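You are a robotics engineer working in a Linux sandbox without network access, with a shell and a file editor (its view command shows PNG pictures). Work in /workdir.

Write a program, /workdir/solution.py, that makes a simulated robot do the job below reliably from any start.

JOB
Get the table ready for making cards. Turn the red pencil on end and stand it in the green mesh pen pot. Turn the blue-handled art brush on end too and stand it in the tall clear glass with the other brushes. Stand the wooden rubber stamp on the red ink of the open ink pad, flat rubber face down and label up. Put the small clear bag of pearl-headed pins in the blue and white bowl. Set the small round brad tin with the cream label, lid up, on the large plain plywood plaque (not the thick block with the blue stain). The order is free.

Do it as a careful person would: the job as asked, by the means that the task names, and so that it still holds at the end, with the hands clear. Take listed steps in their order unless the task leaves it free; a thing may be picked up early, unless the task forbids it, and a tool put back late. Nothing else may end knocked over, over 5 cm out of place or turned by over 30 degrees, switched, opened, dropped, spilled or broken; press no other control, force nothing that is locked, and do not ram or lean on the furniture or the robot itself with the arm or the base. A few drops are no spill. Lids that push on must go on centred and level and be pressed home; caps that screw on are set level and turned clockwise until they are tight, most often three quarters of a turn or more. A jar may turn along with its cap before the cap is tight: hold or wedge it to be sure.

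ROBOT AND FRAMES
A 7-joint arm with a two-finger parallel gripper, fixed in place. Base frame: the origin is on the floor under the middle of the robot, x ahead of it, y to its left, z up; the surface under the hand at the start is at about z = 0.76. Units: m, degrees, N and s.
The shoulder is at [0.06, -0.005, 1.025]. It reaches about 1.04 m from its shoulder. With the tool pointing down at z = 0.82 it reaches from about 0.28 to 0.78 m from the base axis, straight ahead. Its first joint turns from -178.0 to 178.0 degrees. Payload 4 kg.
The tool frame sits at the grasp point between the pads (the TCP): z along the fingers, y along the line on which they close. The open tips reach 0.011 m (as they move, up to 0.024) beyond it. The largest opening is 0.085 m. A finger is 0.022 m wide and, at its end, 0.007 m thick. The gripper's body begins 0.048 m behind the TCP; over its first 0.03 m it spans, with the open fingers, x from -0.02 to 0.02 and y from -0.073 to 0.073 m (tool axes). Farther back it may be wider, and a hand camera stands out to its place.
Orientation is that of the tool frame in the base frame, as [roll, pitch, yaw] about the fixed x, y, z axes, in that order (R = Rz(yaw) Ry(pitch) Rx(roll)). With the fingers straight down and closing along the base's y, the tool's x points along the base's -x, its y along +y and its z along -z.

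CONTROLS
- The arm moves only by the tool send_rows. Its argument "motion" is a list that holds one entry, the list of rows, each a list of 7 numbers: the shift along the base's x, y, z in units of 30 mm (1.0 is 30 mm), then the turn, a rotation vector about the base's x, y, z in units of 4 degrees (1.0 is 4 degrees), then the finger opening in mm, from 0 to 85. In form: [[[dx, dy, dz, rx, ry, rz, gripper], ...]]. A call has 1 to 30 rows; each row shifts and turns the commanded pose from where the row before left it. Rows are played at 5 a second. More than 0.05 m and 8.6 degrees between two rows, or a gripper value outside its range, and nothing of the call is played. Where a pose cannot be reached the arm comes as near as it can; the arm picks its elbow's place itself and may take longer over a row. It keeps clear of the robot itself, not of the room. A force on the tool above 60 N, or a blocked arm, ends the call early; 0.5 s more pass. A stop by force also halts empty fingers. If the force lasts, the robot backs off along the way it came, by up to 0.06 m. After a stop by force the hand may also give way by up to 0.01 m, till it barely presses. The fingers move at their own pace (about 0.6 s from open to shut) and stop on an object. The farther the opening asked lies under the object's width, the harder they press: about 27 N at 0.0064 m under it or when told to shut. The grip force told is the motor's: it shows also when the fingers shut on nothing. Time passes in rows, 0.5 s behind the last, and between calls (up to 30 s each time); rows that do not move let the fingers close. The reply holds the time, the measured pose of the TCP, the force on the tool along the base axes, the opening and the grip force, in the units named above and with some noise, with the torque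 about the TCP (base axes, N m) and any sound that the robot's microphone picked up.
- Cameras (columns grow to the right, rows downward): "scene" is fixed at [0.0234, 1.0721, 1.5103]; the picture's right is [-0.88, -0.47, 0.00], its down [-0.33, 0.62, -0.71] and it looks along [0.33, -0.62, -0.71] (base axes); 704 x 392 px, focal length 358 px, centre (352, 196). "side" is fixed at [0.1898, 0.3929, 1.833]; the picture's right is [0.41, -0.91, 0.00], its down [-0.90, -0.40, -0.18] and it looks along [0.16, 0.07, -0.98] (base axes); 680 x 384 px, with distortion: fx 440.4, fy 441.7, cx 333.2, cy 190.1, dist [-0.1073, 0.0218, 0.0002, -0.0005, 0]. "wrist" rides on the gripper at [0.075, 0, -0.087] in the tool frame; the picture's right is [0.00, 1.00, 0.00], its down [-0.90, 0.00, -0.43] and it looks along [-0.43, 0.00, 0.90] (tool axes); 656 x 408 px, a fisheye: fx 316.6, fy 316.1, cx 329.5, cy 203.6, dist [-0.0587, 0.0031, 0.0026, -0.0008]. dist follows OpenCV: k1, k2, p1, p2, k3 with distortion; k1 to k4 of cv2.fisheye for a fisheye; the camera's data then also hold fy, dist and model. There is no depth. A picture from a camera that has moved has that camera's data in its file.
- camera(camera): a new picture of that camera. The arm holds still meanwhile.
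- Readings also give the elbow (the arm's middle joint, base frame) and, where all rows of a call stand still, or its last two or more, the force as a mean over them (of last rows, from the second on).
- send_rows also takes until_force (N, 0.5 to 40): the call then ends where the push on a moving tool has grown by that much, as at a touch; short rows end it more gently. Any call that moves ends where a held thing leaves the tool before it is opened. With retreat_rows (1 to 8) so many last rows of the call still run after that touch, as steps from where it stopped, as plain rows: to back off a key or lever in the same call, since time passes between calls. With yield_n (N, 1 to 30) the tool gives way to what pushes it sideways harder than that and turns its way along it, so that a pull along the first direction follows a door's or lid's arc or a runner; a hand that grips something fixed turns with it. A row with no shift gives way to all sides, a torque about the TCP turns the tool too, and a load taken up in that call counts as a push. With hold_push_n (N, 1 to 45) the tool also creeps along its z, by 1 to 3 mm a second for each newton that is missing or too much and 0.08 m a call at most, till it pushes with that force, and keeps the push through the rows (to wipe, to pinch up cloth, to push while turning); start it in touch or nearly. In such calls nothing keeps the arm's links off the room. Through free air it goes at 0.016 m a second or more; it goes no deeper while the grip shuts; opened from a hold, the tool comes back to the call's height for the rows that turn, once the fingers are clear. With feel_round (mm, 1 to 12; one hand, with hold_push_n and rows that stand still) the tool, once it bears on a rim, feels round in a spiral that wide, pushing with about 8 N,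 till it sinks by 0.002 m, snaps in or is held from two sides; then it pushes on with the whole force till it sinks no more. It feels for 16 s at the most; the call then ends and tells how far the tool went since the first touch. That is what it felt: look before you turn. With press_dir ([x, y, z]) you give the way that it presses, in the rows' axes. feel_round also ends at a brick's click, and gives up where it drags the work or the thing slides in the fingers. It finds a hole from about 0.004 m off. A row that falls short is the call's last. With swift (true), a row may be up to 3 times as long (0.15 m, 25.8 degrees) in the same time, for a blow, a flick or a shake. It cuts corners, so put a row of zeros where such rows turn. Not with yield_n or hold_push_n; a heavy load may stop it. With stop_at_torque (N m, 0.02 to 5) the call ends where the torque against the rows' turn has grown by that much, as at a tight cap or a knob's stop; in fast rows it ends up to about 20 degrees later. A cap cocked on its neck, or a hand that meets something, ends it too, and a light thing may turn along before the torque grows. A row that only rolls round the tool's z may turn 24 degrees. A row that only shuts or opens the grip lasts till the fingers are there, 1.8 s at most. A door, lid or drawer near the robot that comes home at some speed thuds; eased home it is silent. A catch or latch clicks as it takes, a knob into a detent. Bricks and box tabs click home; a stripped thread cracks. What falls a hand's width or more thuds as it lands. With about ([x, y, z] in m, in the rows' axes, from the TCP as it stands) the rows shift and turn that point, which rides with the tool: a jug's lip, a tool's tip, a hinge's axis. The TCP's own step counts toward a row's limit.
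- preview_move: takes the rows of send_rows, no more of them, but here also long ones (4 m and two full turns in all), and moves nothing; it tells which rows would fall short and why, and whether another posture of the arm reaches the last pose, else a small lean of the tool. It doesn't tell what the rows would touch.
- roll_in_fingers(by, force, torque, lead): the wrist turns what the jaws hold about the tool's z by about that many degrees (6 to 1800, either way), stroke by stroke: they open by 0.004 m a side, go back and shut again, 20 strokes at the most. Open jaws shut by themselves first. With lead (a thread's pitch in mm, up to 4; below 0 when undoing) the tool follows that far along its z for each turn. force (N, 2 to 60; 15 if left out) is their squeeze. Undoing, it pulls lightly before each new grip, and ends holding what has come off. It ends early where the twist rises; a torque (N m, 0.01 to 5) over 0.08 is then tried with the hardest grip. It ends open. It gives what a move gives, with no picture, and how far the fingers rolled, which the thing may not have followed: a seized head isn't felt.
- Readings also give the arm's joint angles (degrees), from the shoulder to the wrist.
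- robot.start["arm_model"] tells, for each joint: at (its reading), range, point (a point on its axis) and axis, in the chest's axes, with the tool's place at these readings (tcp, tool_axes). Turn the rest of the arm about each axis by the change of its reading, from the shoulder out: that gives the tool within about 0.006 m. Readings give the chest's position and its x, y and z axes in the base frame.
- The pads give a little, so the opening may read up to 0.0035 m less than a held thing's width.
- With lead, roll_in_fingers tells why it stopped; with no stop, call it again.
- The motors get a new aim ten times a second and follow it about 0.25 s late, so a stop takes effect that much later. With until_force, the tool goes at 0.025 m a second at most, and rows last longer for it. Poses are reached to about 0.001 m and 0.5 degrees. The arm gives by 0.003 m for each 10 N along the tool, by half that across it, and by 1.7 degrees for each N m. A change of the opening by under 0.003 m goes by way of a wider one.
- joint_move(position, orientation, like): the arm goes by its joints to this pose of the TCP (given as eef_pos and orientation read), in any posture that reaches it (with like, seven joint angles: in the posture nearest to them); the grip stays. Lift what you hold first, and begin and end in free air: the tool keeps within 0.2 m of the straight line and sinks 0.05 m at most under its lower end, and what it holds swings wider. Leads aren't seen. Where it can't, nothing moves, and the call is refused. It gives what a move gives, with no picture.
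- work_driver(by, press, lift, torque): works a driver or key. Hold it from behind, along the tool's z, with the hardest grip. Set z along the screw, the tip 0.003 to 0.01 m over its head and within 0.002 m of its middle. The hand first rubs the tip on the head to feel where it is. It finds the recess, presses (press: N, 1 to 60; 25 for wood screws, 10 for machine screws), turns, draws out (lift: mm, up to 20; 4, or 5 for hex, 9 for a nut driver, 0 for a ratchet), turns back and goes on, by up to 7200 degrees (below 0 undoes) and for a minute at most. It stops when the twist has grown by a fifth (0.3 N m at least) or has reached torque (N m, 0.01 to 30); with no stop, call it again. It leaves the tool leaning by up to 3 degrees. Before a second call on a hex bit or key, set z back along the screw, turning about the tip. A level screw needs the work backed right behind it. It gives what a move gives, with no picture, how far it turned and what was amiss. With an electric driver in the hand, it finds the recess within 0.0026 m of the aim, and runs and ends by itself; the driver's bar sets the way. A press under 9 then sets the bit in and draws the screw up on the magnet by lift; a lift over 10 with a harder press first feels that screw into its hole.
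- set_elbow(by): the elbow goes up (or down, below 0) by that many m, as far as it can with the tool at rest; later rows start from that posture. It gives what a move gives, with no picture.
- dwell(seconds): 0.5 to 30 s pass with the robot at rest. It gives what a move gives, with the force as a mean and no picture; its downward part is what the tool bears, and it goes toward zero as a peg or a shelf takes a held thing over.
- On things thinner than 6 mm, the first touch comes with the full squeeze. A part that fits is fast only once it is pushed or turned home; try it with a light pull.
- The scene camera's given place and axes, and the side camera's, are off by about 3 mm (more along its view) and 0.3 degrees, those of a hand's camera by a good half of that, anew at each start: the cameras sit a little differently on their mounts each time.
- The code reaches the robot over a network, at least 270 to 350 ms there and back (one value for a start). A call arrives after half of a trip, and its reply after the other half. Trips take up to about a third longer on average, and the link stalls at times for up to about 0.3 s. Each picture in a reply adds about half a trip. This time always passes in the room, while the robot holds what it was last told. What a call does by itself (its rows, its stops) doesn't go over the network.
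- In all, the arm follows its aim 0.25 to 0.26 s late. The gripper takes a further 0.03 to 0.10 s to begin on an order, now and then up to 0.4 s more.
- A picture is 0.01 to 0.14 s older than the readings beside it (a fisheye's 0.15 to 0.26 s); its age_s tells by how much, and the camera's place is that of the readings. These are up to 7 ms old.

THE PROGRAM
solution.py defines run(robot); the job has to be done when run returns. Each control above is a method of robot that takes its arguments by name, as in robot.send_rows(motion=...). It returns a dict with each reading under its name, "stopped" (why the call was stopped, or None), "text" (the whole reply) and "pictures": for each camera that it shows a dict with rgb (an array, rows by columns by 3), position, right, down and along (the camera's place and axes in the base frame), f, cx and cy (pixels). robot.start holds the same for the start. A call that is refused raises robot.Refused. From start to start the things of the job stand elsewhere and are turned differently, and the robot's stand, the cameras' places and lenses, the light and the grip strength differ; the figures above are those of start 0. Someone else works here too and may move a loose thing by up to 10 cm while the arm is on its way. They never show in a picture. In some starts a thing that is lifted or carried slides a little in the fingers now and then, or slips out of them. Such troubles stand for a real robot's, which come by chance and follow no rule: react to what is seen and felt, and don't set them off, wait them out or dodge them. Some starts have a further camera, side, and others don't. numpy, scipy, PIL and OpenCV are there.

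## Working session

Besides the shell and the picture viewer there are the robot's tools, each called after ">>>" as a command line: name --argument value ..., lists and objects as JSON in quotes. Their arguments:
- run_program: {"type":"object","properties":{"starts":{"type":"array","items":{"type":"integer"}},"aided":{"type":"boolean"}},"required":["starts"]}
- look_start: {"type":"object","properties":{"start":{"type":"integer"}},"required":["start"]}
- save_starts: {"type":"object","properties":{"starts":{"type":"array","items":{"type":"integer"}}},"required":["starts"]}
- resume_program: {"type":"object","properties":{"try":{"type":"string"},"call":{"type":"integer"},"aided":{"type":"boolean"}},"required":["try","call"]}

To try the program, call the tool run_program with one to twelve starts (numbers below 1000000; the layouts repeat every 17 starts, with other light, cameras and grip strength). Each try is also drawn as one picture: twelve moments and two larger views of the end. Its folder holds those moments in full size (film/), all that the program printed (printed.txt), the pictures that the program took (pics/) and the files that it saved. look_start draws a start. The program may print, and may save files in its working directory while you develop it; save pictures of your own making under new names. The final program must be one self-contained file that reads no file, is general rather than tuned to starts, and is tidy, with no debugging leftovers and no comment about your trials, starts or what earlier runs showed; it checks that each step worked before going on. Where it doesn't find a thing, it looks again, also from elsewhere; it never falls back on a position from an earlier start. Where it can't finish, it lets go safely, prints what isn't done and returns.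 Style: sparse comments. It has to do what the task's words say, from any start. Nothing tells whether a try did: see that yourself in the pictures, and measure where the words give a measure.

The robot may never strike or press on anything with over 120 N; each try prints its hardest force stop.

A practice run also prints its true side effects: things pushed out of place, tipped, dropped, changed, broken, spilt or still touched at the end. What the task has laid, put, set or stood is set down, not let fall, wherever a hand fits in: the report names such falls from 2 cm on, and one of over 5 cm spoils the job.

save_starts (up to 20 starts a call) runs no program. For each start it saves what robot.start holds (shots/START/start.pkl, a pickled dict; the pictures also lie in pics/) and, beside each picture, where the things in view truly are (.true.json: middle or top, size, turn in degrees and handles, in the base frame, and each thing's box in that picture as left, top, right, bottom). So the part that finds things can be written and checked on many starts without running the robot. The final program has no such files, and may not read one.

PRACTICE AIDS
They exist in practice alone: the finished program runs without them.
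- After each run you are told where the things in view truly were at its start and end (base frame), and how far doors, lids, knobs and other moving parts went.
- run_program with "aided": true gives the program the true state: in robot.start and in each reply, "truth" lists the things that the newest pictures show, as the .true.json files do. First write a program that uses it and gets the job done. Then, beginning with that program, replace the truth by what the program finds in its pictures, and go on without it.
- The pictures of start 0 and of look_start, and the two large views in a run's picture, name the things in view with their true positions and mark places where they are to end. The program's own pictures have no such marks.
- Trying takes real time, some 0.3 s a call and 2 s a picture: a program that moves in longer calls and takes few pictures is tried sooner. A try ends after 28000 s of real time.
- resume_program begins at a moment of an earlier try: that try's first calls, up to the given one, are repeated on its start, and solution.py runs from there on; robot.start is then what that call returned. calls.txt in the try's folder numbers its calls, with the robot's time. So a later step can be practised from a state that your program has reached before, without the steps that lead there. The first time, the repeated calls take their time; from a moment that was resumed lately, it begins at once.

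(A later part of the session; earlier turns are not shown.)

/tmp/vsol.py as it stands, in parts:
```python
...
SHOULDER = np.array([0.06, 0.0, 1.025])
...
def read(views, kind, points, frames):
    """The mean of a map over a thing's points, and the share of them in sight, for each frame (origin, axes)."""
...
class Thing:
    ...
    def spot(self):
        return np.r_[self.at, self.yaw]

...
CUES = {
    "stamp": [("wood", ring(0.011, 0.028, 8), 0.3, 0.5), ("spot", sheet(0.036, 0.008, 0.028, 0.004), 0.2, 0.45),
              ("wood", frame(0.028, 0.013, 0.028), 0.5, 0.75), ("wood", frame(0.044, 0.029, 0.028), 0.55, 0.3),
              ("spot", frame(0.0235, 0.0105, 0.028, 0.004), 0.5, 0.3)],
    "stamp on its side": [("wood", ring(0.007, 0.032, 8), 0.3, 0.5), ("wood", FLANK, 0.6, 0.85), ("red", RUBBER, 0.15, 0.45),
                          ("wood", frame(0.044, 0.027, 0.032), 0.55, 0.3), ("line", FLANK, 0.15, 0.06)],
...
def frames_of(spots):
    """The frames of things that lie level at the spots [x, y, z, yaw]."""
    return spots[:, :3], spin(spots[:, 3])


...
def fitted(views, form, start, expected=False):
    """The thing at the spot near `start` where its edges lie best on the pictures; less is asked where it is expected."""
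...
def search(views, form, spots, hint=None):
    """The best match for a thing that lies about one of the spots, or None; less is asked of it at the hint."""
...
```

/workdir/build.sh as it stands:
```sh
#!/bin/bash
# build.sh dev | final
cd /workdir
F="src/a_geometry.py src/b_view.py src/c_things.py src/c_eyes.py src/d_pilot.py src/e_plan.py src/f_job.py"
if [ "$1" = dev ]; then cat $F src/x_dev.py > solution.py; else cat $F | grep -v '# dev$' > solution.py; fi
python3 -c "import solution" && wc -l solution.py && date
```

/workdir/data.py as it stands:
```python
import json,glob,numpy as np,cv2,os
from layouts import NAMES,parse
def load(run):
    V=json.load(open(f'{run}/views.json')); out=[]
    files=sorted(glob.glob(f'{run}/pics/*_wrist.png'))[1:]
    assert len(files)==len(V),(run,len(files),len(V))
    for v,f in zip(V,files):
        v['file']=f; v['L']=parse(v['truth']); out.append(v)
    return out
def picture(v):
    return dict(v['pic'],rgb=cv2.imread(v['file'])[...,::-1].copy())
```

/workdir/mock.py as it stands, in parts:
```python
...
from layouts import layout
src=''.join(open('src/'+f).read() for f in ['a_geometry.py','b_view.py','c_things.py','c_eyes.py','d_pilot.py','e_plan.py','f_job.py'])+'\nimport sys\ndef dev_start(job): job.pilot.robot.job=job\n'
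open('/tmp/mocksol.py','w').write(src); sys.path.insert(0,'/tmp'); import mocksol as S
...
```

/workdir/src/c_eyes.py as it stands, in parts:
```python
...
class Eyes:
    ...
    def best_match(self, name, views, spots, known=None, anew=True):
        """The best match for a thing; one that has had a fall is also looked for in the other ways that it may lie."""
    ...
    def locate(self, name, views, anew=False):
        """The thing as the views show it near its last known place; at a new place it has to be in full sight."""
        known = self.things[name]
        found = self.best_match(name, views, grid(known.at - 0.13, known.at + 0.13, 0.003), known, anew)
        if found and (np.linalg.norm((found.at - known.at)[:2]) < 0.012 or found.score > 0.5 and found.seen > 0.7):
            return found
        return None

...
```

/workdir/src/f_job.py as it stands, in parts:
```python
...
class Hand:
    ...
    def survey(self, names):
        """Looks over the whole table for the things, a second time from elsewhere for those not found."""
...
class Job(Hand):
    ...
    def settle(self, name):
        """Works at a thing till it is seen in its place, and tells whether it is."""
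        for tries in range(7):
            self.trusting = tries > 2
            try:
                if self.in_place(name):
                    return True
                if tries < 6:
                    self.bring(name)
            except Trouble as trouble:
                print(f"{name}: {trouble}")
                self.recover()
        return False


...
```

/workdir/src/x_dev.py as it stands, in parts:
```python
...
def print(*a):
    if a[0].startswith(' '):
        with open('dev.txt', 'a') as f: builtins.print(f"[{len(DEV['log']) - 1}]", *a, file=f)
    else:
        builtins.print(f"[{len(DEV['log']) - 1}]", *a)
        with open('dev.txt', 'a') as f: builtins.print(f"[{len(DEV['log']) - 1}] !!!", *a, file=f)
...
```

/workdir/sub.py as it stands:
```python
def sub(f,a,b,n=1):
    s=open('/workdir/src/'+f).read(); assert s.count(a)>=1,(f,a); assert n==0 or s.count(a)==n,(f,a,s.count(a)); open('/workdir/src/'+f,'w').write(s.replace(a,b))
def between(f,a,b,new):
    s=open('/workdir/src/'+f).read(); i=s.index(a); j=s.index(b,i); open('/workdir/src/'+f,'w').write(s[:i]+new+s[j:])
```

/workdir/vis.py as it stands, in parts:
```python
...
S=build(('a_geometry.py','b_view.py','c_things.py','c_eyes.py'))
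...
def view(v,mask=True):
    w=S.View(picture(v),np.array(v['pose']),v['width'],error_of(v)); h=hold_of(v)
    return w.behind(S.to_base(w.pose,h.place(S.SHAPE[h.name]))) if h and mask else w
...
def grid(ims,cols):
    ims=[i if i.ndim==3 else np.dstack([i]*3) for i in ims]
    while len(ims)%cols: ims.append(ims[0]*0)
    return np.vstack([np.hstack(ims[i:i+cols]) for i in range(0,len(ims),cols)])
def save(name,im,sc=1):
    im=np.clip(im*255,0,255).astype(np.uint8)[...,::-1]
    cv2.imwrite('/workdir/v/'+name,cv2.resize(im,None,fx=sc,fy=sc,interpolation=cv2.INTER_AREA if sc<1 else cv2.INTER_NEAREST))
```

>>> run_program --starts '[53,57,62,66]' --aided true

```text
start 53: the program ran to its end; ended at 327 s after 195 calls; force stops 0; side effects: brad tin was dropped, not set down; pin bag was dropped, not set down; bag of pearl pins was let fall 16 cm into its place; picture: runs/017_start53/film.png
truly, at the start (base frame, m): pencil middle [0.294, 0.394, 0.764], turned -28.0 degrees; pen pot middle [0.448, 0.391, 0.809], turned -117.0 degrees; art brush middle [0.303, 0.161, 0.765], turned -80.0 degrees; tall glass middle [0.537, 0.112, 0.835], turned 9.0 degrees; rubber stamp middle [0.441, 0.209, 0.774], turned 2.0 degrees; ink pad top [0.613, 0.294, 0.774], turned -135.0 degrees; bag of pearl pins middle [0.463, 0.573, 0.783], turned -80.0 degrees; cereal bowl middle [0.381, 0.771, 0.79], turned 63.0 degrees; round brad tin middle [0.606, 0.472, 0.769], turned -138.0 degrees; plywood plaque middle [0.369, 0.538, 0.764], turned -94.0 degrees; art brush middle [0.521, 0.124, 0.884], turned 103.0 degrees; art brush middle [0.548, 0.13, 0.886], turned 58.0 degrees; art brush middle [0.556, 0.121, 0.886], turned 27.0 degrees; cream mount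 board middle [0.5, 0.0, 0.761], turned -81.0 degrees; grey mount board middle [0.595, 0.0, 0.761], turned -97.0 degrees
truly, at the end (base frame, m): pencil middle [0.294, 0.394, 0.764], turned -28.0 degrees; pen pot middle [0.448, 0.391, 0.809], turned -117.0 degrees; art brush middle [0.303, 0.161, 0.765], turned -80.0 degrees; tall glass middle [0.537, 0.112, 0.835], turned 9.0 degrees; rubber stamp middle [0.441, 0.209, 0.774], turned 2.0 degrees; ink pad top [0.613, 0.294, 0.774], turned -135.0 degrees; bag of pearl pins middle [0.403, 0.617, 0.767], turned -156.0 degrees; cereal bowl middle [0.381, 0.771, 0.79], turned 63.0 degrees; round brad tin middle [0.486, 0.542, 0.769], turned -135.0 degrees; plywood plaque middle [0.369, 0.538, 0.764], turned -94.0 degrees; brad tin lid middle [0.486, 0.542, 0.777], turned -135.0 degrees; airmail envelope pack middle [0.649, 0.565, 0.768], turned -157.0 degrees; green brad card middle [0.676, 0.507, 0.763], turned -151.0 degrees; metal letter card middle [0.647, 0.622, 0.773], turned -131.0 degrees; keepsake brad card middle [0.648, 0.615, 0.768], turned 80.0 degrees; single brad card middle [0.703, 0.468, 0.762], turned -81.0 degrees
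truly, parts that move: charm organiser right clip turns from 0 (shut) to 100 (open) degrees: -0 at the start, -0 to -0 on the way, -0 at the end
[11] bag 0.12 25 [0.473 0.644 0.877] [{'centre': [0.478, 0.649, 0.783], 'tilt': 0, 'yaw': -1.0}] bag [  0.479   0.65    0.76  363.453]
[15] DBG 5 [ 0.4848  0.6615  0.9435 60.3984  4.9    -0.5   ] [ 0.4833  0.6575  0.9166 60.4    13.6    -0.2   ] time_s: 120.1
eef_pos: [0.4833, 0.6575, 0.9166]
orientation: [179.8, -13.6, 60.4]
ft_force: [-0.3, 0.0, 0.8]
moment: [-0.03, 0.0, 0.0]
grip_width: 0.0608
grasp_force: 37.6
joint angles: [58.1, 73.3, 47.6, 2.7, -47.8, 91.3, 4.2]
elbow: [0.2783, 0.3365, 1.1401]
out of reach, approached as far as the arm can: row 4 (row 4: joint 4 at its end (1 is at the shoulder); short by 0.011 m and 4.0 degrees)
joints allow a turn about the tool's z of: [180.0, -170.0]
chest position: [-0.0, -0.0, 1.0248]
chest axes: [[1.0, 0.0, 0.0], [0.0, 1.0, 0.0], [0.0, 0.0, 1.0]]
[17] bag 0.15 -25 [0.473 0.64  0.888] [{'centre': [0.459, 0.542, 0.783], 'tilt': 0, 'yaw': 8.0}] bag [  0.46    0.545   0.76  370.289]
[23] bag 0.1 35 [0.526 0.564 0.857] [{'centre': [0.545, 0.583, 0.788], 'tilt': 8, 'yaw': 9.0}] bag [  0.547   0.586   0.76  371.484]
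[32] bag 0.15 30 [0.493 0.6   0.908] [{'centre': [0.403, 0.617, 0.767], 'tilt': 151, 'yaw': -156.0}] bag on its face [  0.653   0.649   0.76  254.762]
[33] bag: there is no room to take the bag and bring it to its place
[34] bag: there is no room to take the bag and bring it to its place
[35] bag: there is no room to take the bag and bring it to its place
[36] bag: there is no room to take the bag and bring it to its place
[39] bag: there is no room to take the bag and bring it to its place
[41] bag: there is no room to take the bag and bring it to its place
[41] settled False [{'centre': [0.403, 0.617, 0.767], 'tilt': 151, 'yaw': -156.0}]
[47] tin 0.1 0 [0.486 0.534 0.858] [{'centre': [0.485, 0.532, 0.769], 'tilt': 0, 'yaw': -137.0}] tin [0.486 0.534 0.76  0.   ]
[52] tin 0.18 10 [0.49  0.537 0.942] [{'centre': [0.486, 0.542, 0.769], 'tilt': 0, 'yaw': -135.0}] tin [0.485 0.544 0.76  0.   ]

start 57: the program ran to its end; ended at 354 s after 200 calls; force stops 0; side effects: brad tin was dropped, not set down; picture: runs/017_start57/film.png
truly, at the start (base frame, m): pencil middle [0.216, 0.191, 0.764], turned 85.0 degrees; pen pot middle [0.47, 0.41, 0.809], turned -90.0 degrees; art brush middle [0.29, 0.389, 0.765], turned 13.0 degrees; tall glass middle [0.655, 0.153, 0.835], turned -161.0 degrees; rubber stamp middle [0.443, 0.312, 0.774], turned 63.0 degrees; ink pad top [0.618, 0.272, 0.774], turned -41.0 degrees; bag of pearl pins middle [0.441, 0.561, 0.783], turned 144.0 degrees; cereal bowl middle [0.368, 0.838, 0.79], turned -48.0 degrees; round brad tin middle [0.606, 0.522, 0.769], turned -138.0 degrees; plywood plaque middle [0.229, 0.532, 0.764], turned 103.0 degrees
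truly, at the end (base frame, m): pencil middle [0.216, 0.191, 0.764], turned 85.0 degrees; pen pot middle [0.47, 0.41, 0.809], turned -90.0 degrees; art brush middle [0.29, 0.389, 0.765], turned 13.0 degrees; tall glass middle [0.655, 0.153, 0.835], turned -161.0 degrees; rubber stamp middle [0.443, 0.312, 0.774], turned 63.0 degrees; ink pad top [0.618, 0.272, 0.774], turned -41.0 degrees; bag of pearl pins middle [0.365, 0.841, 0.788], turned -169.0 degrees; cereal bowl middle [0.365, 0.841, 0.79], turned -42.0 degrees; round brad tin middle [0.487, 0.582, 0.769], turned -133.0 degrees; plywood plaque middle [0.229, 0.532, 0.764], turned 103.0 degrees; brad tin lid middle [0.487, 0.582, 0.777], turned -133.0 degrees; airmail envelope pack middle [0.647, 0.615, 0.766], turned -156.0 degrees; green brad card middle [0.676, 0.557, 0.763], turned -151.0 degrees; metal letter card middle [0.645, 0.671, 0.772], turned -131.0 degrees; keepsake brad card middle [0.647, 0.665, 0.766], turned 81.0 degrees; single brad card middle [0.703, 0.518, 0.762], turned -81.0 degrees
truly, parts that move: charm organiser right clip turns from 0 (shut) to 100 (open) degrees: -0 at the start, -0 to -0 on the way, -0 at the end
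[11] bag 0.12 25 [0.449 0.573 0.889] [{'centre': [0.494, 0.609, 0.783], 'tilt': 0, 'yaw': -147.0}] bag [  0.496   0.609   0.76  213.609]
[15] DBG 5 [  0.5063   0.5927   0.9421 124.8047  20.6     -0.1   ] [  0.5056   0.5902   0.9326 124.8     23.      -0.4   ] time_s: 125.5
eef_pos: [0.5056, 0.5902, 0.9326]
orientation: [179.6, -23.0, 124.8]
ft_force: [0.2, -1.0, 1.0]
moment: [-0.04, 0.02, 0.0]
grip_width: 0.0613
grasp_force: 42.9
joint angles: [42.7, 75.0, -63.2, 3.7, -140.3, -97.5, -105.5]
elbow: [0.3648, 0.2703, 1.1382]
out of reach, approached as far as the arm can: row 5 (row 5: joint 4 at its end (1 is at the shoulder); short by 0.009 m and 3.0 degrees)
joints allow a turn about the tool's z of: [70.0, -280.0]
chest position: [0.0001, 0.0001, 1.0248]
chest axes: [[1.0, 0.0001, 0.0], [-0.0001, 1.0, 0.0], [0.0, 0.0, 1.0]]
[17] bag 0.15 -25 [0.502 0.595 0.895] [{'centre': [0.525, 0.637, 0.786], 'tilt': 7, 'yaw': -180.0}] bag [  0.526   0.639   0.76  182.008]
[24] bag 0.1 35 [0.467 0.714 0.875] [{'centre': [0.459, 0.777, 0.762], 'tilt': 145, 'yaw': -174.0}] bag on its face [  0.458   0.777   0.76  186.215]
[32] settled True [{'centre': [0.365, 0.841, 0.788], 'tilt': 144, 'yaw': -169.0}]
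[38] tin 0.1 0 [0.487 0.582 0.86 ] [{'centre': [0.486, 0.581, 0.769], 'tilt': 0, 'yaw': -138.0}] tin [0.486 0.581 0.76  0.   ]
[43] tin 0.18 10 [0.487 0.586 0.941] [{'centre': [0.487, 0.582, 0.769], 'tilt': 0, 'yaw': -133.0}] tin [0.487 0.583 0.76  0.   ]

start 62: the program ran to its end; ended at 308 s after 179 calls; force stops 0; side effects: brad tin was dropped, not set down; picture: runs/017_start62/film.png
truly, at the start (base frame, m): pencil middle [0.293, 0.147, 0.764], turned -3.0 degrees; pen pot middle [0.52, 0.41, 0.809], turned -90.0 degrees; art brush middle [0.349, 0.281, 0.765], turned -80.0 degrees; tall glass middle [0.605, 0.18, 0.835], turned 64.0 degrees; rubber stamp middle [0.493, 0.264, 0.774], turned 38.0 degrees; ink pad top [0.713, 0.334, 0.774], turned 88.0 degrees; bag of pearl pins middle [0.48, 0.505, 0.783], turned 108.0 degrees; cereal bowl middle [0.332, 0.766, 0.79], turned 73.0 degrees; round brad tin middle [0.656, 0.522, 0.769], turned -138.0 degrees; plywood plaque middle [0.306, 0.524, 0.764], turned -122.0 degrees; art brush middle [0.596, 0.2, 0.886], turned 113.0 degrees; art brush middle [0.586, 0.174, 0.884], turned 158.0 degrees; art brush middle [0.608, 0.201, 0.886], turned 82.0 degrees
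truly, at the end (base frame, m): pencil middle [0.293, 0.147, 0.764], turned -3.0 degrees; pen pot middle [0.52, 0.41, 0.809], turned -90.0 degrees; art brush middle [0.349, 0.281, 0.765], turned -80.0 degrees; tall glass middle [0.605, 0.18, 0.835], turned 64.0 degrees; rubber stamp middle [0.493, 0.264, 0.774], turned 38.0 degrees; ink pad top [0.713, 0.334, 0.774], turned 88.0 degrees; bag of pearl pins middle [0.332, 0.768, 0.804], turned 159.0 degrees; cereal bowl middle [0.332, 0.766, 0.79], turned 73.0 degrees; round brad tin middle [0.541, 0.576, 0.769], turned -138.0 degrees; plywood plaque middle [0.306, 0.524, 0.764], turned -122.0 degrees; brad tin lid middle [0.541, 0.576, 0.777], turned -138.0 degrees; airmail envelope pack middle [0.698, 0.615, 0.768], turned -156.0 degrees; green brad card middle [0.726, 0.557, 0.763], turned -151.0 degrees; metal letter card middle [0.697, 0.672, 0.774], turned -131.0 degrees; keepsake brad card middle [0.698, 0.665, 0.768], turned 80.0 degrees; single brad card middle [0.753, 0.518, 0.762], turned -81.0 degrees
truly, parts that move: charm organiser right clip turns from 0 (shut) to 100 (open) degrees: -0 at the start, -0 to -0 on the way, -0 at the end
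[7] bag the fingers met something over the bag [{'centre': [0.48, 0.505, 0.783], 'tilt': 0, 'yaw': 108.0}]
[12] DBG 5 [  0.4616   0.5907   0.9379  75.6248 -16.9     -0.8   ] [ 0.4623  0.5864  0.8896 75.2    -0.9    -0.8   ] time_s: 106.0
eef_pos: [0.4623, 0.5864, 0.8896]
orientation: [179.2, 0.9, 75.2]
ft_force: [0.9, 0.7, -0.8]
moment: [0.02, 0.05, 0.0]
grip_width: 0.0413
grasp_force: 21.6
joint angles: [56.8, 74.7, 31.3, 2.9, -29.8, 103.3, 20.3]
elbow: [0.2896, 0.3366, 1.1324]
out of reach, approached as far as the arm can: row 2 (row 2: joint 4 at its end (1 is at the shoulder); short by 0.003 m and 1.0 degrees)
joints allow a turn about the tool's z of: [190.0, -150.0]
chest position: [-0.0, 0.0001, 1.0248]
chest axes: [[1.0, 0.0, 0.0], [0.0, 1.0, 0.0], [0.0, 0.0, 1.0]]
[14] bag 0.15 -25 [0.469 0.58  0.862] [{'centre': [0.455, 0.563, 0.783], 'tilt': 0, 'yaw': 68.0}] bag [ 0.456  0.567  0.76  69.078]
[18] DBG 6 [   0.4405    0.5637    0.8896 -171.3204   35.       -0.1   ] [   0.4394    0.562     0.8722 -171.4      11.2      -0.2   ] time_s: 146.7
eef_pos: [0.4394, 0.562, 0.8722]
orientation: [179.8, -11.2, -171.4]
ft_force: [0.7, 0.3, 0.1]
moment: [0.03, 0.0, 0.04]
grip_width: 0.0625
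grasp_force: 22.9
joint angles: [52.4, 77.0, 6.0, 2.4, -14.2, 108.4, 134.3]
elbow: [0.3137, 0.3228, 1.1199]
out of reach, approached as far as the arm can: row 3 (row 3: joint 4 at its end (1 is at the shoulder); short by 0.004 m and 5.0 degrees)
joints allow a turn about the tool's z of: [310.0, -40.0]
chest position: [-0.0, 0.0001, 1.0248]
chest axes: [[1.0, 0.0, 0.0], [0.0, 1.0, 0.0], [0.0, 0.0, 1.0]]
[20] bag 0.1 35 [0.45  0.564 0.84 ] [{'centre': [0.455, 0.592, 0.783], 'tilt': 0, 'yaw': 159.0}] bag [  0.455   0.595   0.76  162.023]
[26] bag 0.15 30 [0.461 0.611 0.922] [{'centre': [0.479, 0.581, 0.783], 'tilt': 0, 'yaw': 113.0}] bag [  0.479   0.584   0.76  117.742]
[34] settled True [{'centre': [0.332, 0.768, 0.804], 'tilt': 8, 'yaw': 159.0}]
[40] tin 0.1 0 [0.537 0.582 0.858] [{'centre': [0.541, 0.574, 0.769], 'tilt': 0, 'yaw': -139.0}] tin [0.54  0.577 0.76  0.   ]
[45] tin 0.18 10 [0.543 0.578 0.94 ] [{'centre': [0.541, 0.576, 0.769], 'tilt': 0, 'yaw': -138.0}] tin [0.541 0.577 0.76  0.   ]

start 66: the program ran to its end; ended at 325 s after 179 calls; force stops 0; side effects: brad tin was dropped, not set down; picture: runs/017_start66/film.png
truly, at the start (base frame, m): pencil middle [0.448, 0.346, 0.764], turned -140.0 degrees; pen pot middle [0.618, 0.176, 0.809], turned -164.0 degrees; art brush middle [0.524, 0.008, 0.765], turned 96.0 degrees; tall glass middle [0.704, -0.04, 0.835], turned 85.0 degrees; rubber stamp middle [0.657, 0.079, 0.774], turned -95.0 degrees; ink pad top [0.831, 0.132, 0.774], turned -13.0 degrees; bag of pearl pins middle [0.481, 0.465, 0.783], turned 103.0 degrees; cereal bowl middle [0.411, 0.708, 0.79], turned 133.0 degrees; round brad tin middle [0.706, 0.322, 0.769], turned -138.0 degrees; plywood plaque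 middle [0.482, 0.183, 0.764], turned -4.0 degrees
truly, at the end (base frame, m): pencil middle [0.448, 0.346, 0.764], turned -140.0 degrees; pen pot middle [0.618, 0.176, 0.809], turned -164.0 degrees; art brush middle [0.524, 0.008, 0.765], turned 96.0 degrees; tall glass middle [0.704, -0.04, 0.835], turned 85.0 degrees; rubber stamp middle [0.657, 0.079, 0.774], turned -95.0 degrees; ink pad top [0.831, 0.132, 0.774], turned -13.0 degrees; bag of pearl pins middle [0.411, 0.71, 0.804], turned -29.0 degrees; cereal bowl middle [0.411, 0.708, 0.79], turned 133.0 degrees; round brad tin middle [0.703, 0.322, 0.769], turned -140.0 degrees; plywood plaque middle [0.482, 0.183, 0.764], turned -4.0 degrees; brad tin lid middle [0.703, 0.322, 0.777], turned -140.0 degrees; green brad card middle [0.776, 0.357, 0.763], turned -151.0 degrees; airmail envelope pack middle [0.748, 0.415, 0.768], turned -156.0 degrees; single brad card middle [0.803, 0.318, 0.762], turned -81.0 degrees; snowflake charm middle [0.842, 0.365, 0.79], turned -81.0 degrees; snowflake charm middle [0.842, 0.389, 0.79], turned -57.0 degrees
truly, parts that move: charm organiser right clip turns from 0 (shut) to 100 (open) degrees: -0 at the start, -0 to -0 on the way, -0 at the end; charm organiser left clip turns from 0 (shut) to 100 (open) degrees: -0 at the start, -0 to -0 on the way, -0 at the end
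[9] bag a move was stopped (stopped in row 19: the held thing left the tool; the commanded pose is now the measured one) [{'centre': [0.481, 0.465, 0.783], 'tilt': 0, 'yaw': 103.0}]
[16] bag 0.15 -25 [0.473 0.475 0.919] [{'centre': [0.475, 0.42, 0.783], 'tilt': 0, 'yaw': 39.0}] bag [ 0.479  0.422  0.76  40.398]
[22] bag 0.1 35 [0.427 0.503 0.859] [{'centre': [0.475, 0.502, 0.783], 'tilt': 0, 'yaw': 19.0}] bag [ 0.477  0.504  0.76  20.945]
[26] bag a move was stopped (stopped in row 14: the held thing left the tool; the commanded pose is now the measured one) [{'centre': [0.475, 0.502, 0.783], 'tilt': 0, 'yaw': 19.0}]
[34] settled True [{'centre': [0.411, 0.71, 0.804], 'tilt': 2, 'yaw': -29.0}]
[39] tin 0.1 0 [0.706 0.32  0.859] [{'centre': [0.704, 0.318, 0.769], 'tilt': 0, 'yaw': -138.0}] tin [0.706 0.319 0.76  0.   ]
[44] tin 0.18 10 [0.708 0.321 0.939] [{'centre': [0.703, 0.322, 0.769], 'tilt': 0, 'yaw': -140.0}] tin [0.705 0.323 0.76  0.   ]
```

```bash
cd /workdir && export OMP_NUM_THREADS=1 OPENBLAS_NUM_THREADS=1; sed -n 10,26p runs/017_start62/dev.txt | cut -c1-200; echo; grep -n "^\[2[4-9]\|^\[3[0-3]" runs/017_start53/dev.txt | cut -c1-200; cat > t37.py <<'E'
from vis import *
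ims=[]
for run,idx in (('017_start53',(28,29,30,31)),('017_start62',(5,6,7,8))):
    V=load('runs/'+run)
    for i in idx:
        v=V[i]; ims.append(picture(v)['rgb']/255); print(run,i,v['tag'],np.array(v['pose']))
save('bags.png',grid(ims,3),.75)
E
python3 t37.py
```

```text
[5]      find pencil ('pencil', [0.292, 0.149, 0.76, 357.266], 1.0, 1.0, 2.37)
[5]      find pot ('pot', [0.522, 0.412, 0.76, 0.0], 1.0, 1.0, 0.82)
[6]      refresh bag ([0.481, 0.508, 0.76, 112.93], 1.0, 1.0, 2.77, 2.1)
[7]      refresh bag ([0.479, 0.505, 0.76, 114.656], 1.0, 1.0, 2.69, 3.4)
[7]      feel: stopped in row 12: the force on the tool changed by as much as was asked; the commanded pose now lies on the row's line, as far along as the tool got [0.002  0.001  0.0056] [-0.5  0.2  
[7] !!! bag the fingers met something over the bag [{'centre': [0.48, 0.505, 0.783], 'tilt': 0, 'yaw': 108.0}]
[8]      refresh bag ([0.532, 0.529, 0.76, 109.477], 1.0, 1.0, 2.46, 58.1)
[9]      refresh bag ([0.53, 0.529, 0.76, 105.625], 1.0, 1.0, 2.76, 1.9)
[10]      refresh bag ([0.529, 0.526, 0.76, 108.649], 1.0, 1.0, 2.63, 2.3)
[11]      refresh bag ([0.53, 0.525, 0.76, 108.414], 1.0, 1.0, 2.67, 1.1)
[12]      refresh bag ([0.527, 0.524, 0.76, 114.258], 1.0, 1.0, 2.65, 2.5)
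[12]      width bag 0.0413 [ 0.8 -1.1  3.6] tilt 8.1
[12] !!! DBG 5 [  0.4616   0.5907   0.9379  75.6248 -16.9     -0.8   ] [ 0.4623  0.5864  0.8896 75.2    -0.9    -0.8   ] time_s: 106.0
eef_pos: [0.4623, 0.5864, 0.8896]
orientation: [179.2, 0.9, 75.2]
ft_force: [0.9, 0.7, -0.8]
moment: [0.02, 0.05, 0.0]

49:[24]      refresh bag ([0.547, 0.585, 0.76, 13.313], 1.0, 1.0, 2.72, 0.9)
50:[25]      refresh bag ([0.546, 0.586, 0.76, 16.0], 1.0, 1.0, 2.64, 1.3)
51:[26]      refresh bag ([0.548, 0.583, 0.76, 10.023], 1.0, 1.0, 2.57, 3.2)
52:[27]      refresh bag ([0.549, 0.582, 0.76, 370.156], 1.0, 1.0, 2.5, 1.5)
53:[27]      width bag 0.065 [-0.1 -0.1 -0.3] tilt 29.8
54:[28]      refresh bag None
55:[29]      refresh bag None
56:[30]      refresh bag on its face ([0.647, 0.649, 0.76, 258.632], 0.66, 1.0, 1.85, 119.4)
57:[31]      refresh bag None
58:[32]      refresh bag on its face ([0.653, 0.649, 0.76, 254.762], 0.68, 1.0, 1.69, 5.7)
59:[32] !!! bag 0.15 30 [0.493 0.6   0.908] [{'centre': [0.403, 0.617, 0.767], 'tilt': 151, 'yaw': -156.0}] bag on its face [  0.653   0.649   0.76  254.762]
60:[33]      refresh bag on its face ([0.651, 0.652, 0.76, 244.091], 0.32, 1.0, 1.62, 4.0)
61:[33] !!! bag: there is no room to take the bag and bring it to its place
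017_start53 28 look/look_from/inspect [ 0.5113  0.5376  0.9119 49.9    21.6     0.2   ]
017_start53 29 look/look_from/inspect [ 0.4682  0.4878  0.9067 50.3    48.9    -0.1   ]
017_start53 30 look/look_from/inspect [ 0.4269  0.5716  0.905   4.5    49.6     0.1   ]
017_start53 31 look/look_from/inspect [ 0.5876  0.5843  0.9074 47.8    36.5     0.    ]
017_start62 5 look/look_from/survey [ 0.5413  0.3425  1.1069 39.8    28.3     0.1   ]
017_start62 6 look/look_from/inspect [ 0.4448  0.4646  0.9114 50.8    21.1    -0.3   ]
017_start62 7 look/take/drop [  0.4717   0.5071   0.8764 112.7      0.2     -0.1   ]
017_start62 8 look/look_from/inspect [ 0.441  0.462  0.912 50.8   21.4    0.2  ]
```

View /workdir/v/bags.png

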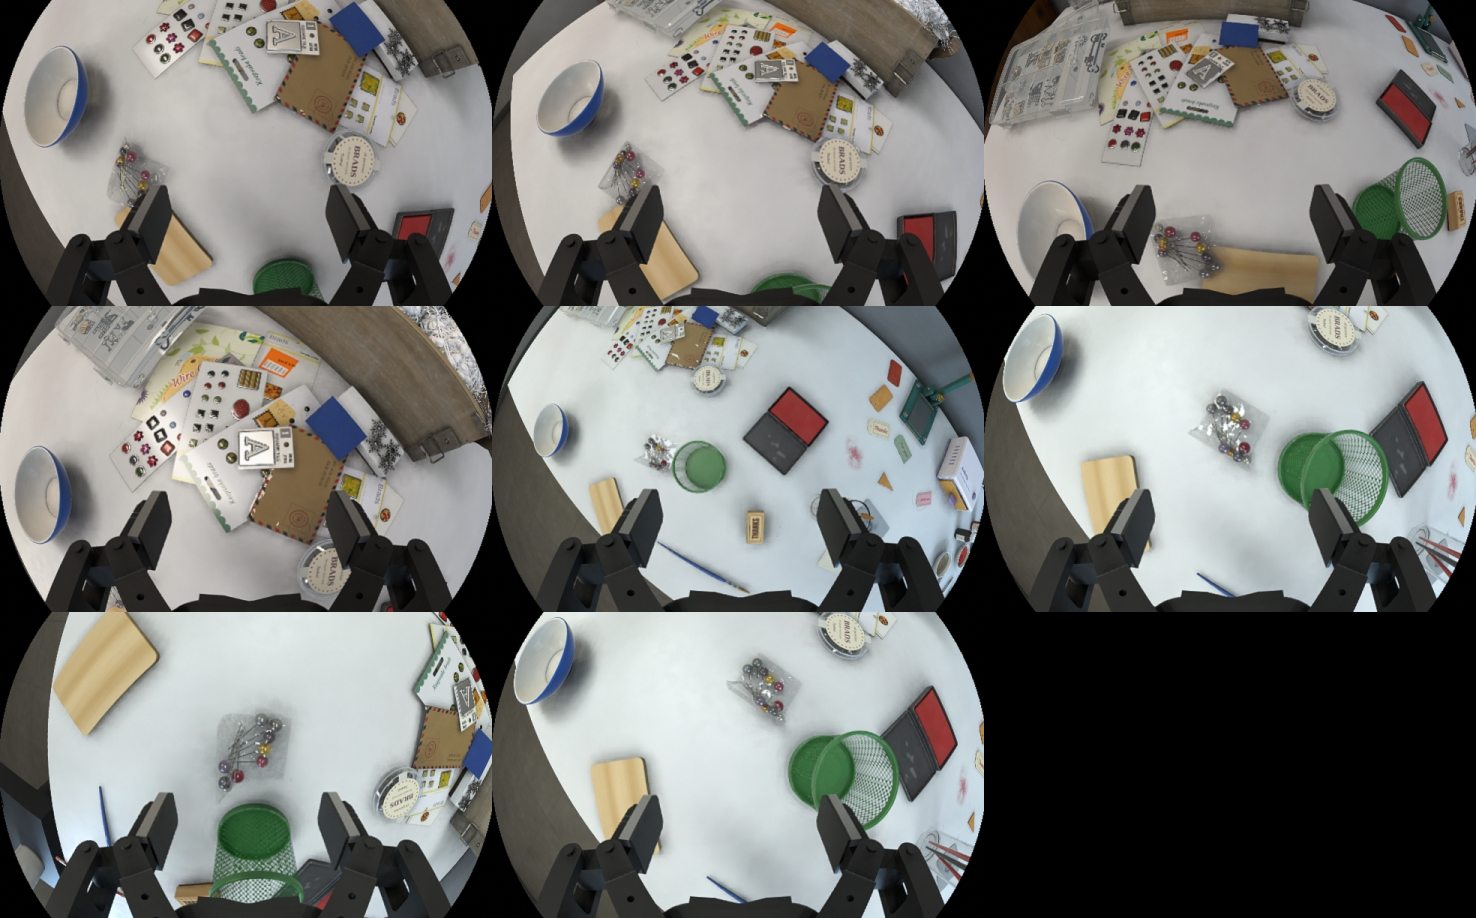

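```bash
cd /workdir && export OMP_NUM_THREADS=1 OPENBLAS_NUM_THREADS=1; cat > t39.py <<'E'
from vis import *
def cues(w,name,spot):
    fr=S.frames_of(spot[None]); return [round(float(S.read(w,c[0],c[1],fr)[0][0]),2) for c in S.CUES[name]]
V=load('runs/017_start53')
for i in (28,29,30,31,32,33,34,42,43):
    W=[view(V[i])]
    for c in ((.403,.617),(.65,.65)):
        c=np.array(c); f=S.fitted(W,'bag on its face',np.r_[c,.76,-156 if c[0]<.5 else 256])
        if f.seen>.1: print(i,f.spot(),round(float(f.score),2),round(float(f.seen),2),round(float(f.sharp),2),cues(W,f.form,f.spot()))
# false matches of the fallen forms over whole surveys
for run in sorted(glob.glob('runs/01[467]_*')):
    V=load(run); W=[view(v) for v in V[:6]]; sp=S.grid((.1,-.5),(1,1),.003); sp=sp[np.linalg.norm(sp[:,:2]-S.SHOULDER[:2],axis=1)<.98]
    out=[]
    for form in S.SHAPE:
        if ' ' in form:
            f=S.search(W,form,sp.copy())
            if f: out.append((form,f.spot()[:2].round(2).tolist(),round(float(f.score),2),round(float(f.sharp),2),round(float(np.linalg.norm(f.at[:2]-np.array(V[6]['things'][f.name][:2]))),2)))
    print(run,out)
E
timeout 570 python3 t39.py
```

```text
28 [   0.3992    0.6215    0.76   -157.759 ] 0.3 0.71 2.66 [0.29, 0.98, 1.0, 0.97, 0.6, 0.01, 0.04, 0.0]
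28 [  0.6515   0.65     0.76   255.5309] 0.0 1.0 1.65 [0.19, 0.5, 1.0, 0.25, 0.15, 0.0, 0.0, 0.24]
29 [   0.4       0.6204    0.76   -156.8209] 0.12 0.67 2.61 [0.39, 0.92, 1.0, 0.0, 0.65, 0.0, 0.0, 0.01]
29 [  0.6533   0.6477   0.76   261.0424] 0.01 1.0 1.7 [0.37, 0.49, 0.99, 0.22, 0.33, 0.0, 0.0, 0.22]
30 [   0.4018    0.6192    0.76   -155.4137] 1.0 1.0 2.7 [0.32, 0.98, 1.0, 0.78, 0.59, 0.01, 0.0, 0.0]
30 [  0.647    0.6496   0.76   258.228 ] 0.65 1.0 1.85 [0.4, 0.5, 1.0, 0.67, 0.39, 0.0, 0.0, 0.19]
31 [  0.6526   0.6506   0.76   249.785 ] 0.0 1.0 1.57 [0.24, 0.49, 1.0, 0.23, 0.03, 0.0, 0.01, 0.24]
32 [  0.6523   0.6488   0.76   256.5863] 0.0 1.0 1.68 [0.31, 0.48, 1.0, 0.32, 0.25, 0.0, 0.0, 0.23]
33 [  0.6508   0.6522   0.76   244.3908] 0.01 1.0 1.63 [0.14, 0.47, 1.0, 0.34, 0.06, 0.0, 0.0, 0.18]
34 [  0.6501   0.6527   0.76   244.1563] 0.0 1.0 1.63 [0.16, 0.47, 0.99, 0.29, 0.06, 0.0, 0.0, 0.18]
42 [   0.4       0.6222    0.76   -158.5798] 1.0 1.0 2.56 [0.51, 0.79, 0.98, 0.93, 0.76, 0.0, 0.0, 0.03]
42 [  0.6459   0.6429   0.76   258.4626] 0.0 0.71 0.18 [0.18, 0.0, 0.0, 0.45, 0.13, 0.0, 0.02, 0.15]
43 [   0.3968    0.621     0.76   -155.1791] 1.0 1.0 2.6 [0.5, 0.86, 1.0, 0.88, 0.71, 0.0, 0.0, 0.06]
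43 [  0.6449   0.654    0.76   248.8469] 0.0 0.69 0.59 [0.07, 0.0, 0.5, 0.29, 0.25, 0.0, 0.0, 0.15]
runs/014_start257 []
runs/014_start261 []
runs/014_start262 []
runs/014_start264 []
runs/014_start265 []
runs/014_start267 []
runs/014_start268 []
runs/014_start269 []
runs/016_start36 []
runs/016_start39 []
runs/016_start45 []
runs/017_start53 []
runs/017_start57 []
runs/017_start62 []
runs/017_start66 []
```

```bash
cd /workdir && export OMP_NUM_THREADS=1 OPENBLAS_NUM_THREADS=1; python3 - <<'E'
from sub import *
f='c_eyes.py'
sub(f,'''        known = self.things[name]
        found = self.best_match(name, views, grid(known.at - 0.13, known.at + 0.13, 0.003), known, anew)
''','''        known, reach = self.things[name], 0.22 if anew and name in self.dropped else 0.13
        found = self.best_match(name, views, grid(known.at - reach, known.at + reach, 0.003), known, anew)
''')
sub('f_job.py','''            self.trusting = tries > 2
            try:
''','''            self.trusting = tries > 2
            if tries == 3:
                with suppress(Trouble):
                    self.survey([name])
            try:
''')
E
./build.sh final && grep -n "dev\|DBG\|sys\." solution.py; awk 'length>125' solution.py | wc -l; python3 -m pyflakes solution.py 2>&1 | head; TROUBLE=1 timeout 550 python3 mock.py 0 12 | cut -c1-420
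```

```text
1685 solution.py
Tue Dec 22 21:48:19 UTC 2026
4
python3.13: No module named pyflakes
1 t=628 calls=270 pics=140 jumps=0 cpu=51 placed=5 ['brush', 'brush', 'brush'] ['st1.7', 'ti0.0', 'ti0.0', 'ba2.36', 'br0.51', 'br2.11', 'pe2.32', 'pe2.39', 'pe2.27', 'pe2.32'] ['slip brush', 'slip brush', 'slip brush', 'move brush', 'slip pencil'] ['tin: the tin is not seen where it was', 'bag: the bowl is not seen where it was', 'brush: a move was stopped (the held thing left)', 'brush: a move was stopped (the held
2 t=249 calls=114 pics=58 jumps=0 cpu=17 placed=5 [] ['st0.5', 'st0.5', 'ti0.34', 'ti0.32', 'ba1.98', 'br0.25', 'pe0.08'] ['slip brush', 'slip pencil'] ['stamp: the stamp is not seen where it was', 'stamp: the pad is not seen where it was', 'tin: the tin is not seen where it was', 'brush: the brush met something at the mouth of the glass', 'brush: the brush has slipped out of the fingers', 'pencil: a move was stopped
0 t=614 calls=263 pics=144 jumps=0 cpu=72 placed=5 ['brush', 'brush', 'brush', 'brush'] ['st0.69', 'ti0.18', 'ba4.01', 'br1.77', 'br1.0', 'br0.85', 'br0.85', 'pe0.8'] ['move glass', 'move pad', 'move pad', 'move glass', 'slip brush', 'move brush', 'move glass', 'slip brush', 'move glass', 'slip brush', 'move brush', 'move brush', 'move pencil', 'slip pencil'] ['stamp: the pad is not seen where it was', 'stamp: the pa
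3 t=530 calls=219 pics=115 jumps=0 cpu=35 placed=5 ['brush'] ['st0.61', 'st0.55', 'ti0.0', 'ti0.0', 'ti1.63', 'ba1.97', 'ba1.97', 'ba1.97', 'br0.3', 'pe0.08'] ['slip tin', 'slip tin', 'move bag', 'move bag', 'move pot', 'slip brush', 'slip pencil'] ['stamp: the stamp is not seen where it was', 'stamp: the pad is not seen where it was', 'tin: a move was stopped (the held thing left)', 'tin: the plaque is not seen wher
4 t=773 calls=320 pics=171 jumps=0 cpu=70 placed=5 ['stamp', 'stamp', 'brush', 'brush'] ['st3.64', 'st0.12', 'st0.0', 'st1.17', 'ti0.0', 'ba3.16', 'ba3.14', 'br0.41', 'br0.49', 'br0.4', 'br0.4', 'pe2.26', 'pe2.27', 'pe2.28'] ['stamp on its side', 'slip stamp', 'stamp on its back', 'slip stamp', 'rolled', 'BAD RELEASE [0.347 0.057 0.792] [ 0.  0. -1.]', 'rolled', 'move pencil', 'slip brush', 'move glass', 'slip brush'
5 t=682 calls=294 pics=145 jumps=0 cpu=61 placed=5 ['stamp', 'stamp', 'brush', 'brush'] ['st1.71', 'st0.0', 'st0.0', 'st0.0', 'st1.55', 'ti0.17', 'ba2.56', 'br0.65', 'br0.65', 'br0.65', 'br0.65', 'pe2.25'] ['stamp on its back', 'slip stamp', 'move stamp', 'rolled', 'BAD RELEASE [0.285 0.323 0.793] [ 0.  0. -1.]', 'rolled', 'slip brush', 'move glass', 'move pot', 'slip brush'] ['stamp: the stamp has slipped out of the
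6 t=504 calls=214 pics=119 jumps=0 cpu=46 placed=5 ['bag', 'brush', 'brush'] ['st0.73', 'ti0.0', 'ba3.6', 'ba4.54', 'br0.82', 'br1.43', 'pe0.28'] ['move bag', 'move bag', 'slip brush', 'slip brush', 'slip brush', 'move pencil'] ['bag: things have been moved', 'brush: the brush is not seen where it was', 'brush: the brush has slipped out of the fingers', 'brush: the glass is not seen where it was', 'brush: a move was 
7 t=408 calls=180 pics=98 jumps=0 cpu=25 placed=5 [] ['st0.67', 'ti0.18', 'ba2.57', 'ba2.57', 'ba2.57', 'br0.25', 'pe0.23', 'pe0.23', 'ba7.19'] ['move brush', 'bag', 'slip bag', 'move brush', 'move pencil', 'move pot'] ['stamp: the pad is not seen where it was', 'stamp: the pad is not seen where it was', 'tin: the plaque is not seen where it was', 'tin: the plaque is not seen where it was', 'bag: the bag is not seen 
8 t=458 calls=171 pics=94 jumps=2 cpu=42 placed=5 [] ['st3.28', 'ti0.0', 'ba2.74', 'ba2.74', 'ba6.39', 'br1.58', 'pe0.2'] ['bag', 'slip bag', 'move pot'] ['stamp: the pad is not seen where it was', 'tin: the plaque is not seen where it was', 'bag: the bag is not seen where it was', 'bag: a move was stopped (the held thing left)', 'DBG 17 [   0.659    0.064    1.134 -121.101  -35.      -0.   ] [  0.631   0.088   1.122
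9 t=613 calls=251 pics=134 jumps=0 cpu=58 placed=5 ['brush'] ['st3.53', 'ti0.38', 'ti0.0', 'ba2.29', 'ba2.29', 'br0.47', 'br0.47', 'br0.47', 'br1.67', 'pe0.03'] ['move tin', 'slip tin', 'slip brush', 'slip brush', 'slip brush', 'slip pencil'] ['tin: a move was stopped (the held thing left)', 'bag: the bag is not seen where it was', 'brush: the glass is not seen where it was', 'brush: a move was stopped (the held thin
10 t=775 calls=345 pics=170 jumps=0 cpu=90 placed=5 ['stamp', 'brush', 'brush', 'pencil', 'stamp'] ['st1.78', 'ti0.07', 'ti0.11', 'ti0.0', 'ba2.76', 'br0.56', 'br1.78', 'pe0.23', 'st0.0', 'st0.0', 'st1.12'] ['stamp on its back', 'slip stamp', 'slip tin', 'move plaque', 'move pot', 'move bowl', 'slip brush', 'slip brush', 'stamp on its back', 'slip stamp', 'rolled', 'BAD RELEASE [0.494 0.313 0.79 ] [-0.  0. -1.]', 'ro
11 t=820 calls=356 pics=172 jumps=0 cpu=92 placed=5 ['stamp', 'stamp', 'pencil', 'pencil', 'pencil', 'stamp'] ['st1.09', 'st1.09', 'st1.09', 'st0.0', 'st0.42', 'st1.07', 'ti0.18', 'ti0.18', 'ti0.18', 'ba5.79', 'br0.5', 'br0.5', 'pe0.53', 'pe0.23', 'st0.0', 'st0.04', 'st1.09', 'st1.09'] ['stamp on its back', 'slip stamp', 'rolled', 'rolled', 'stamp on its side', 'slip stamp', 'slip pencil', 'stamp', 'slip stamp'] ['st
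```

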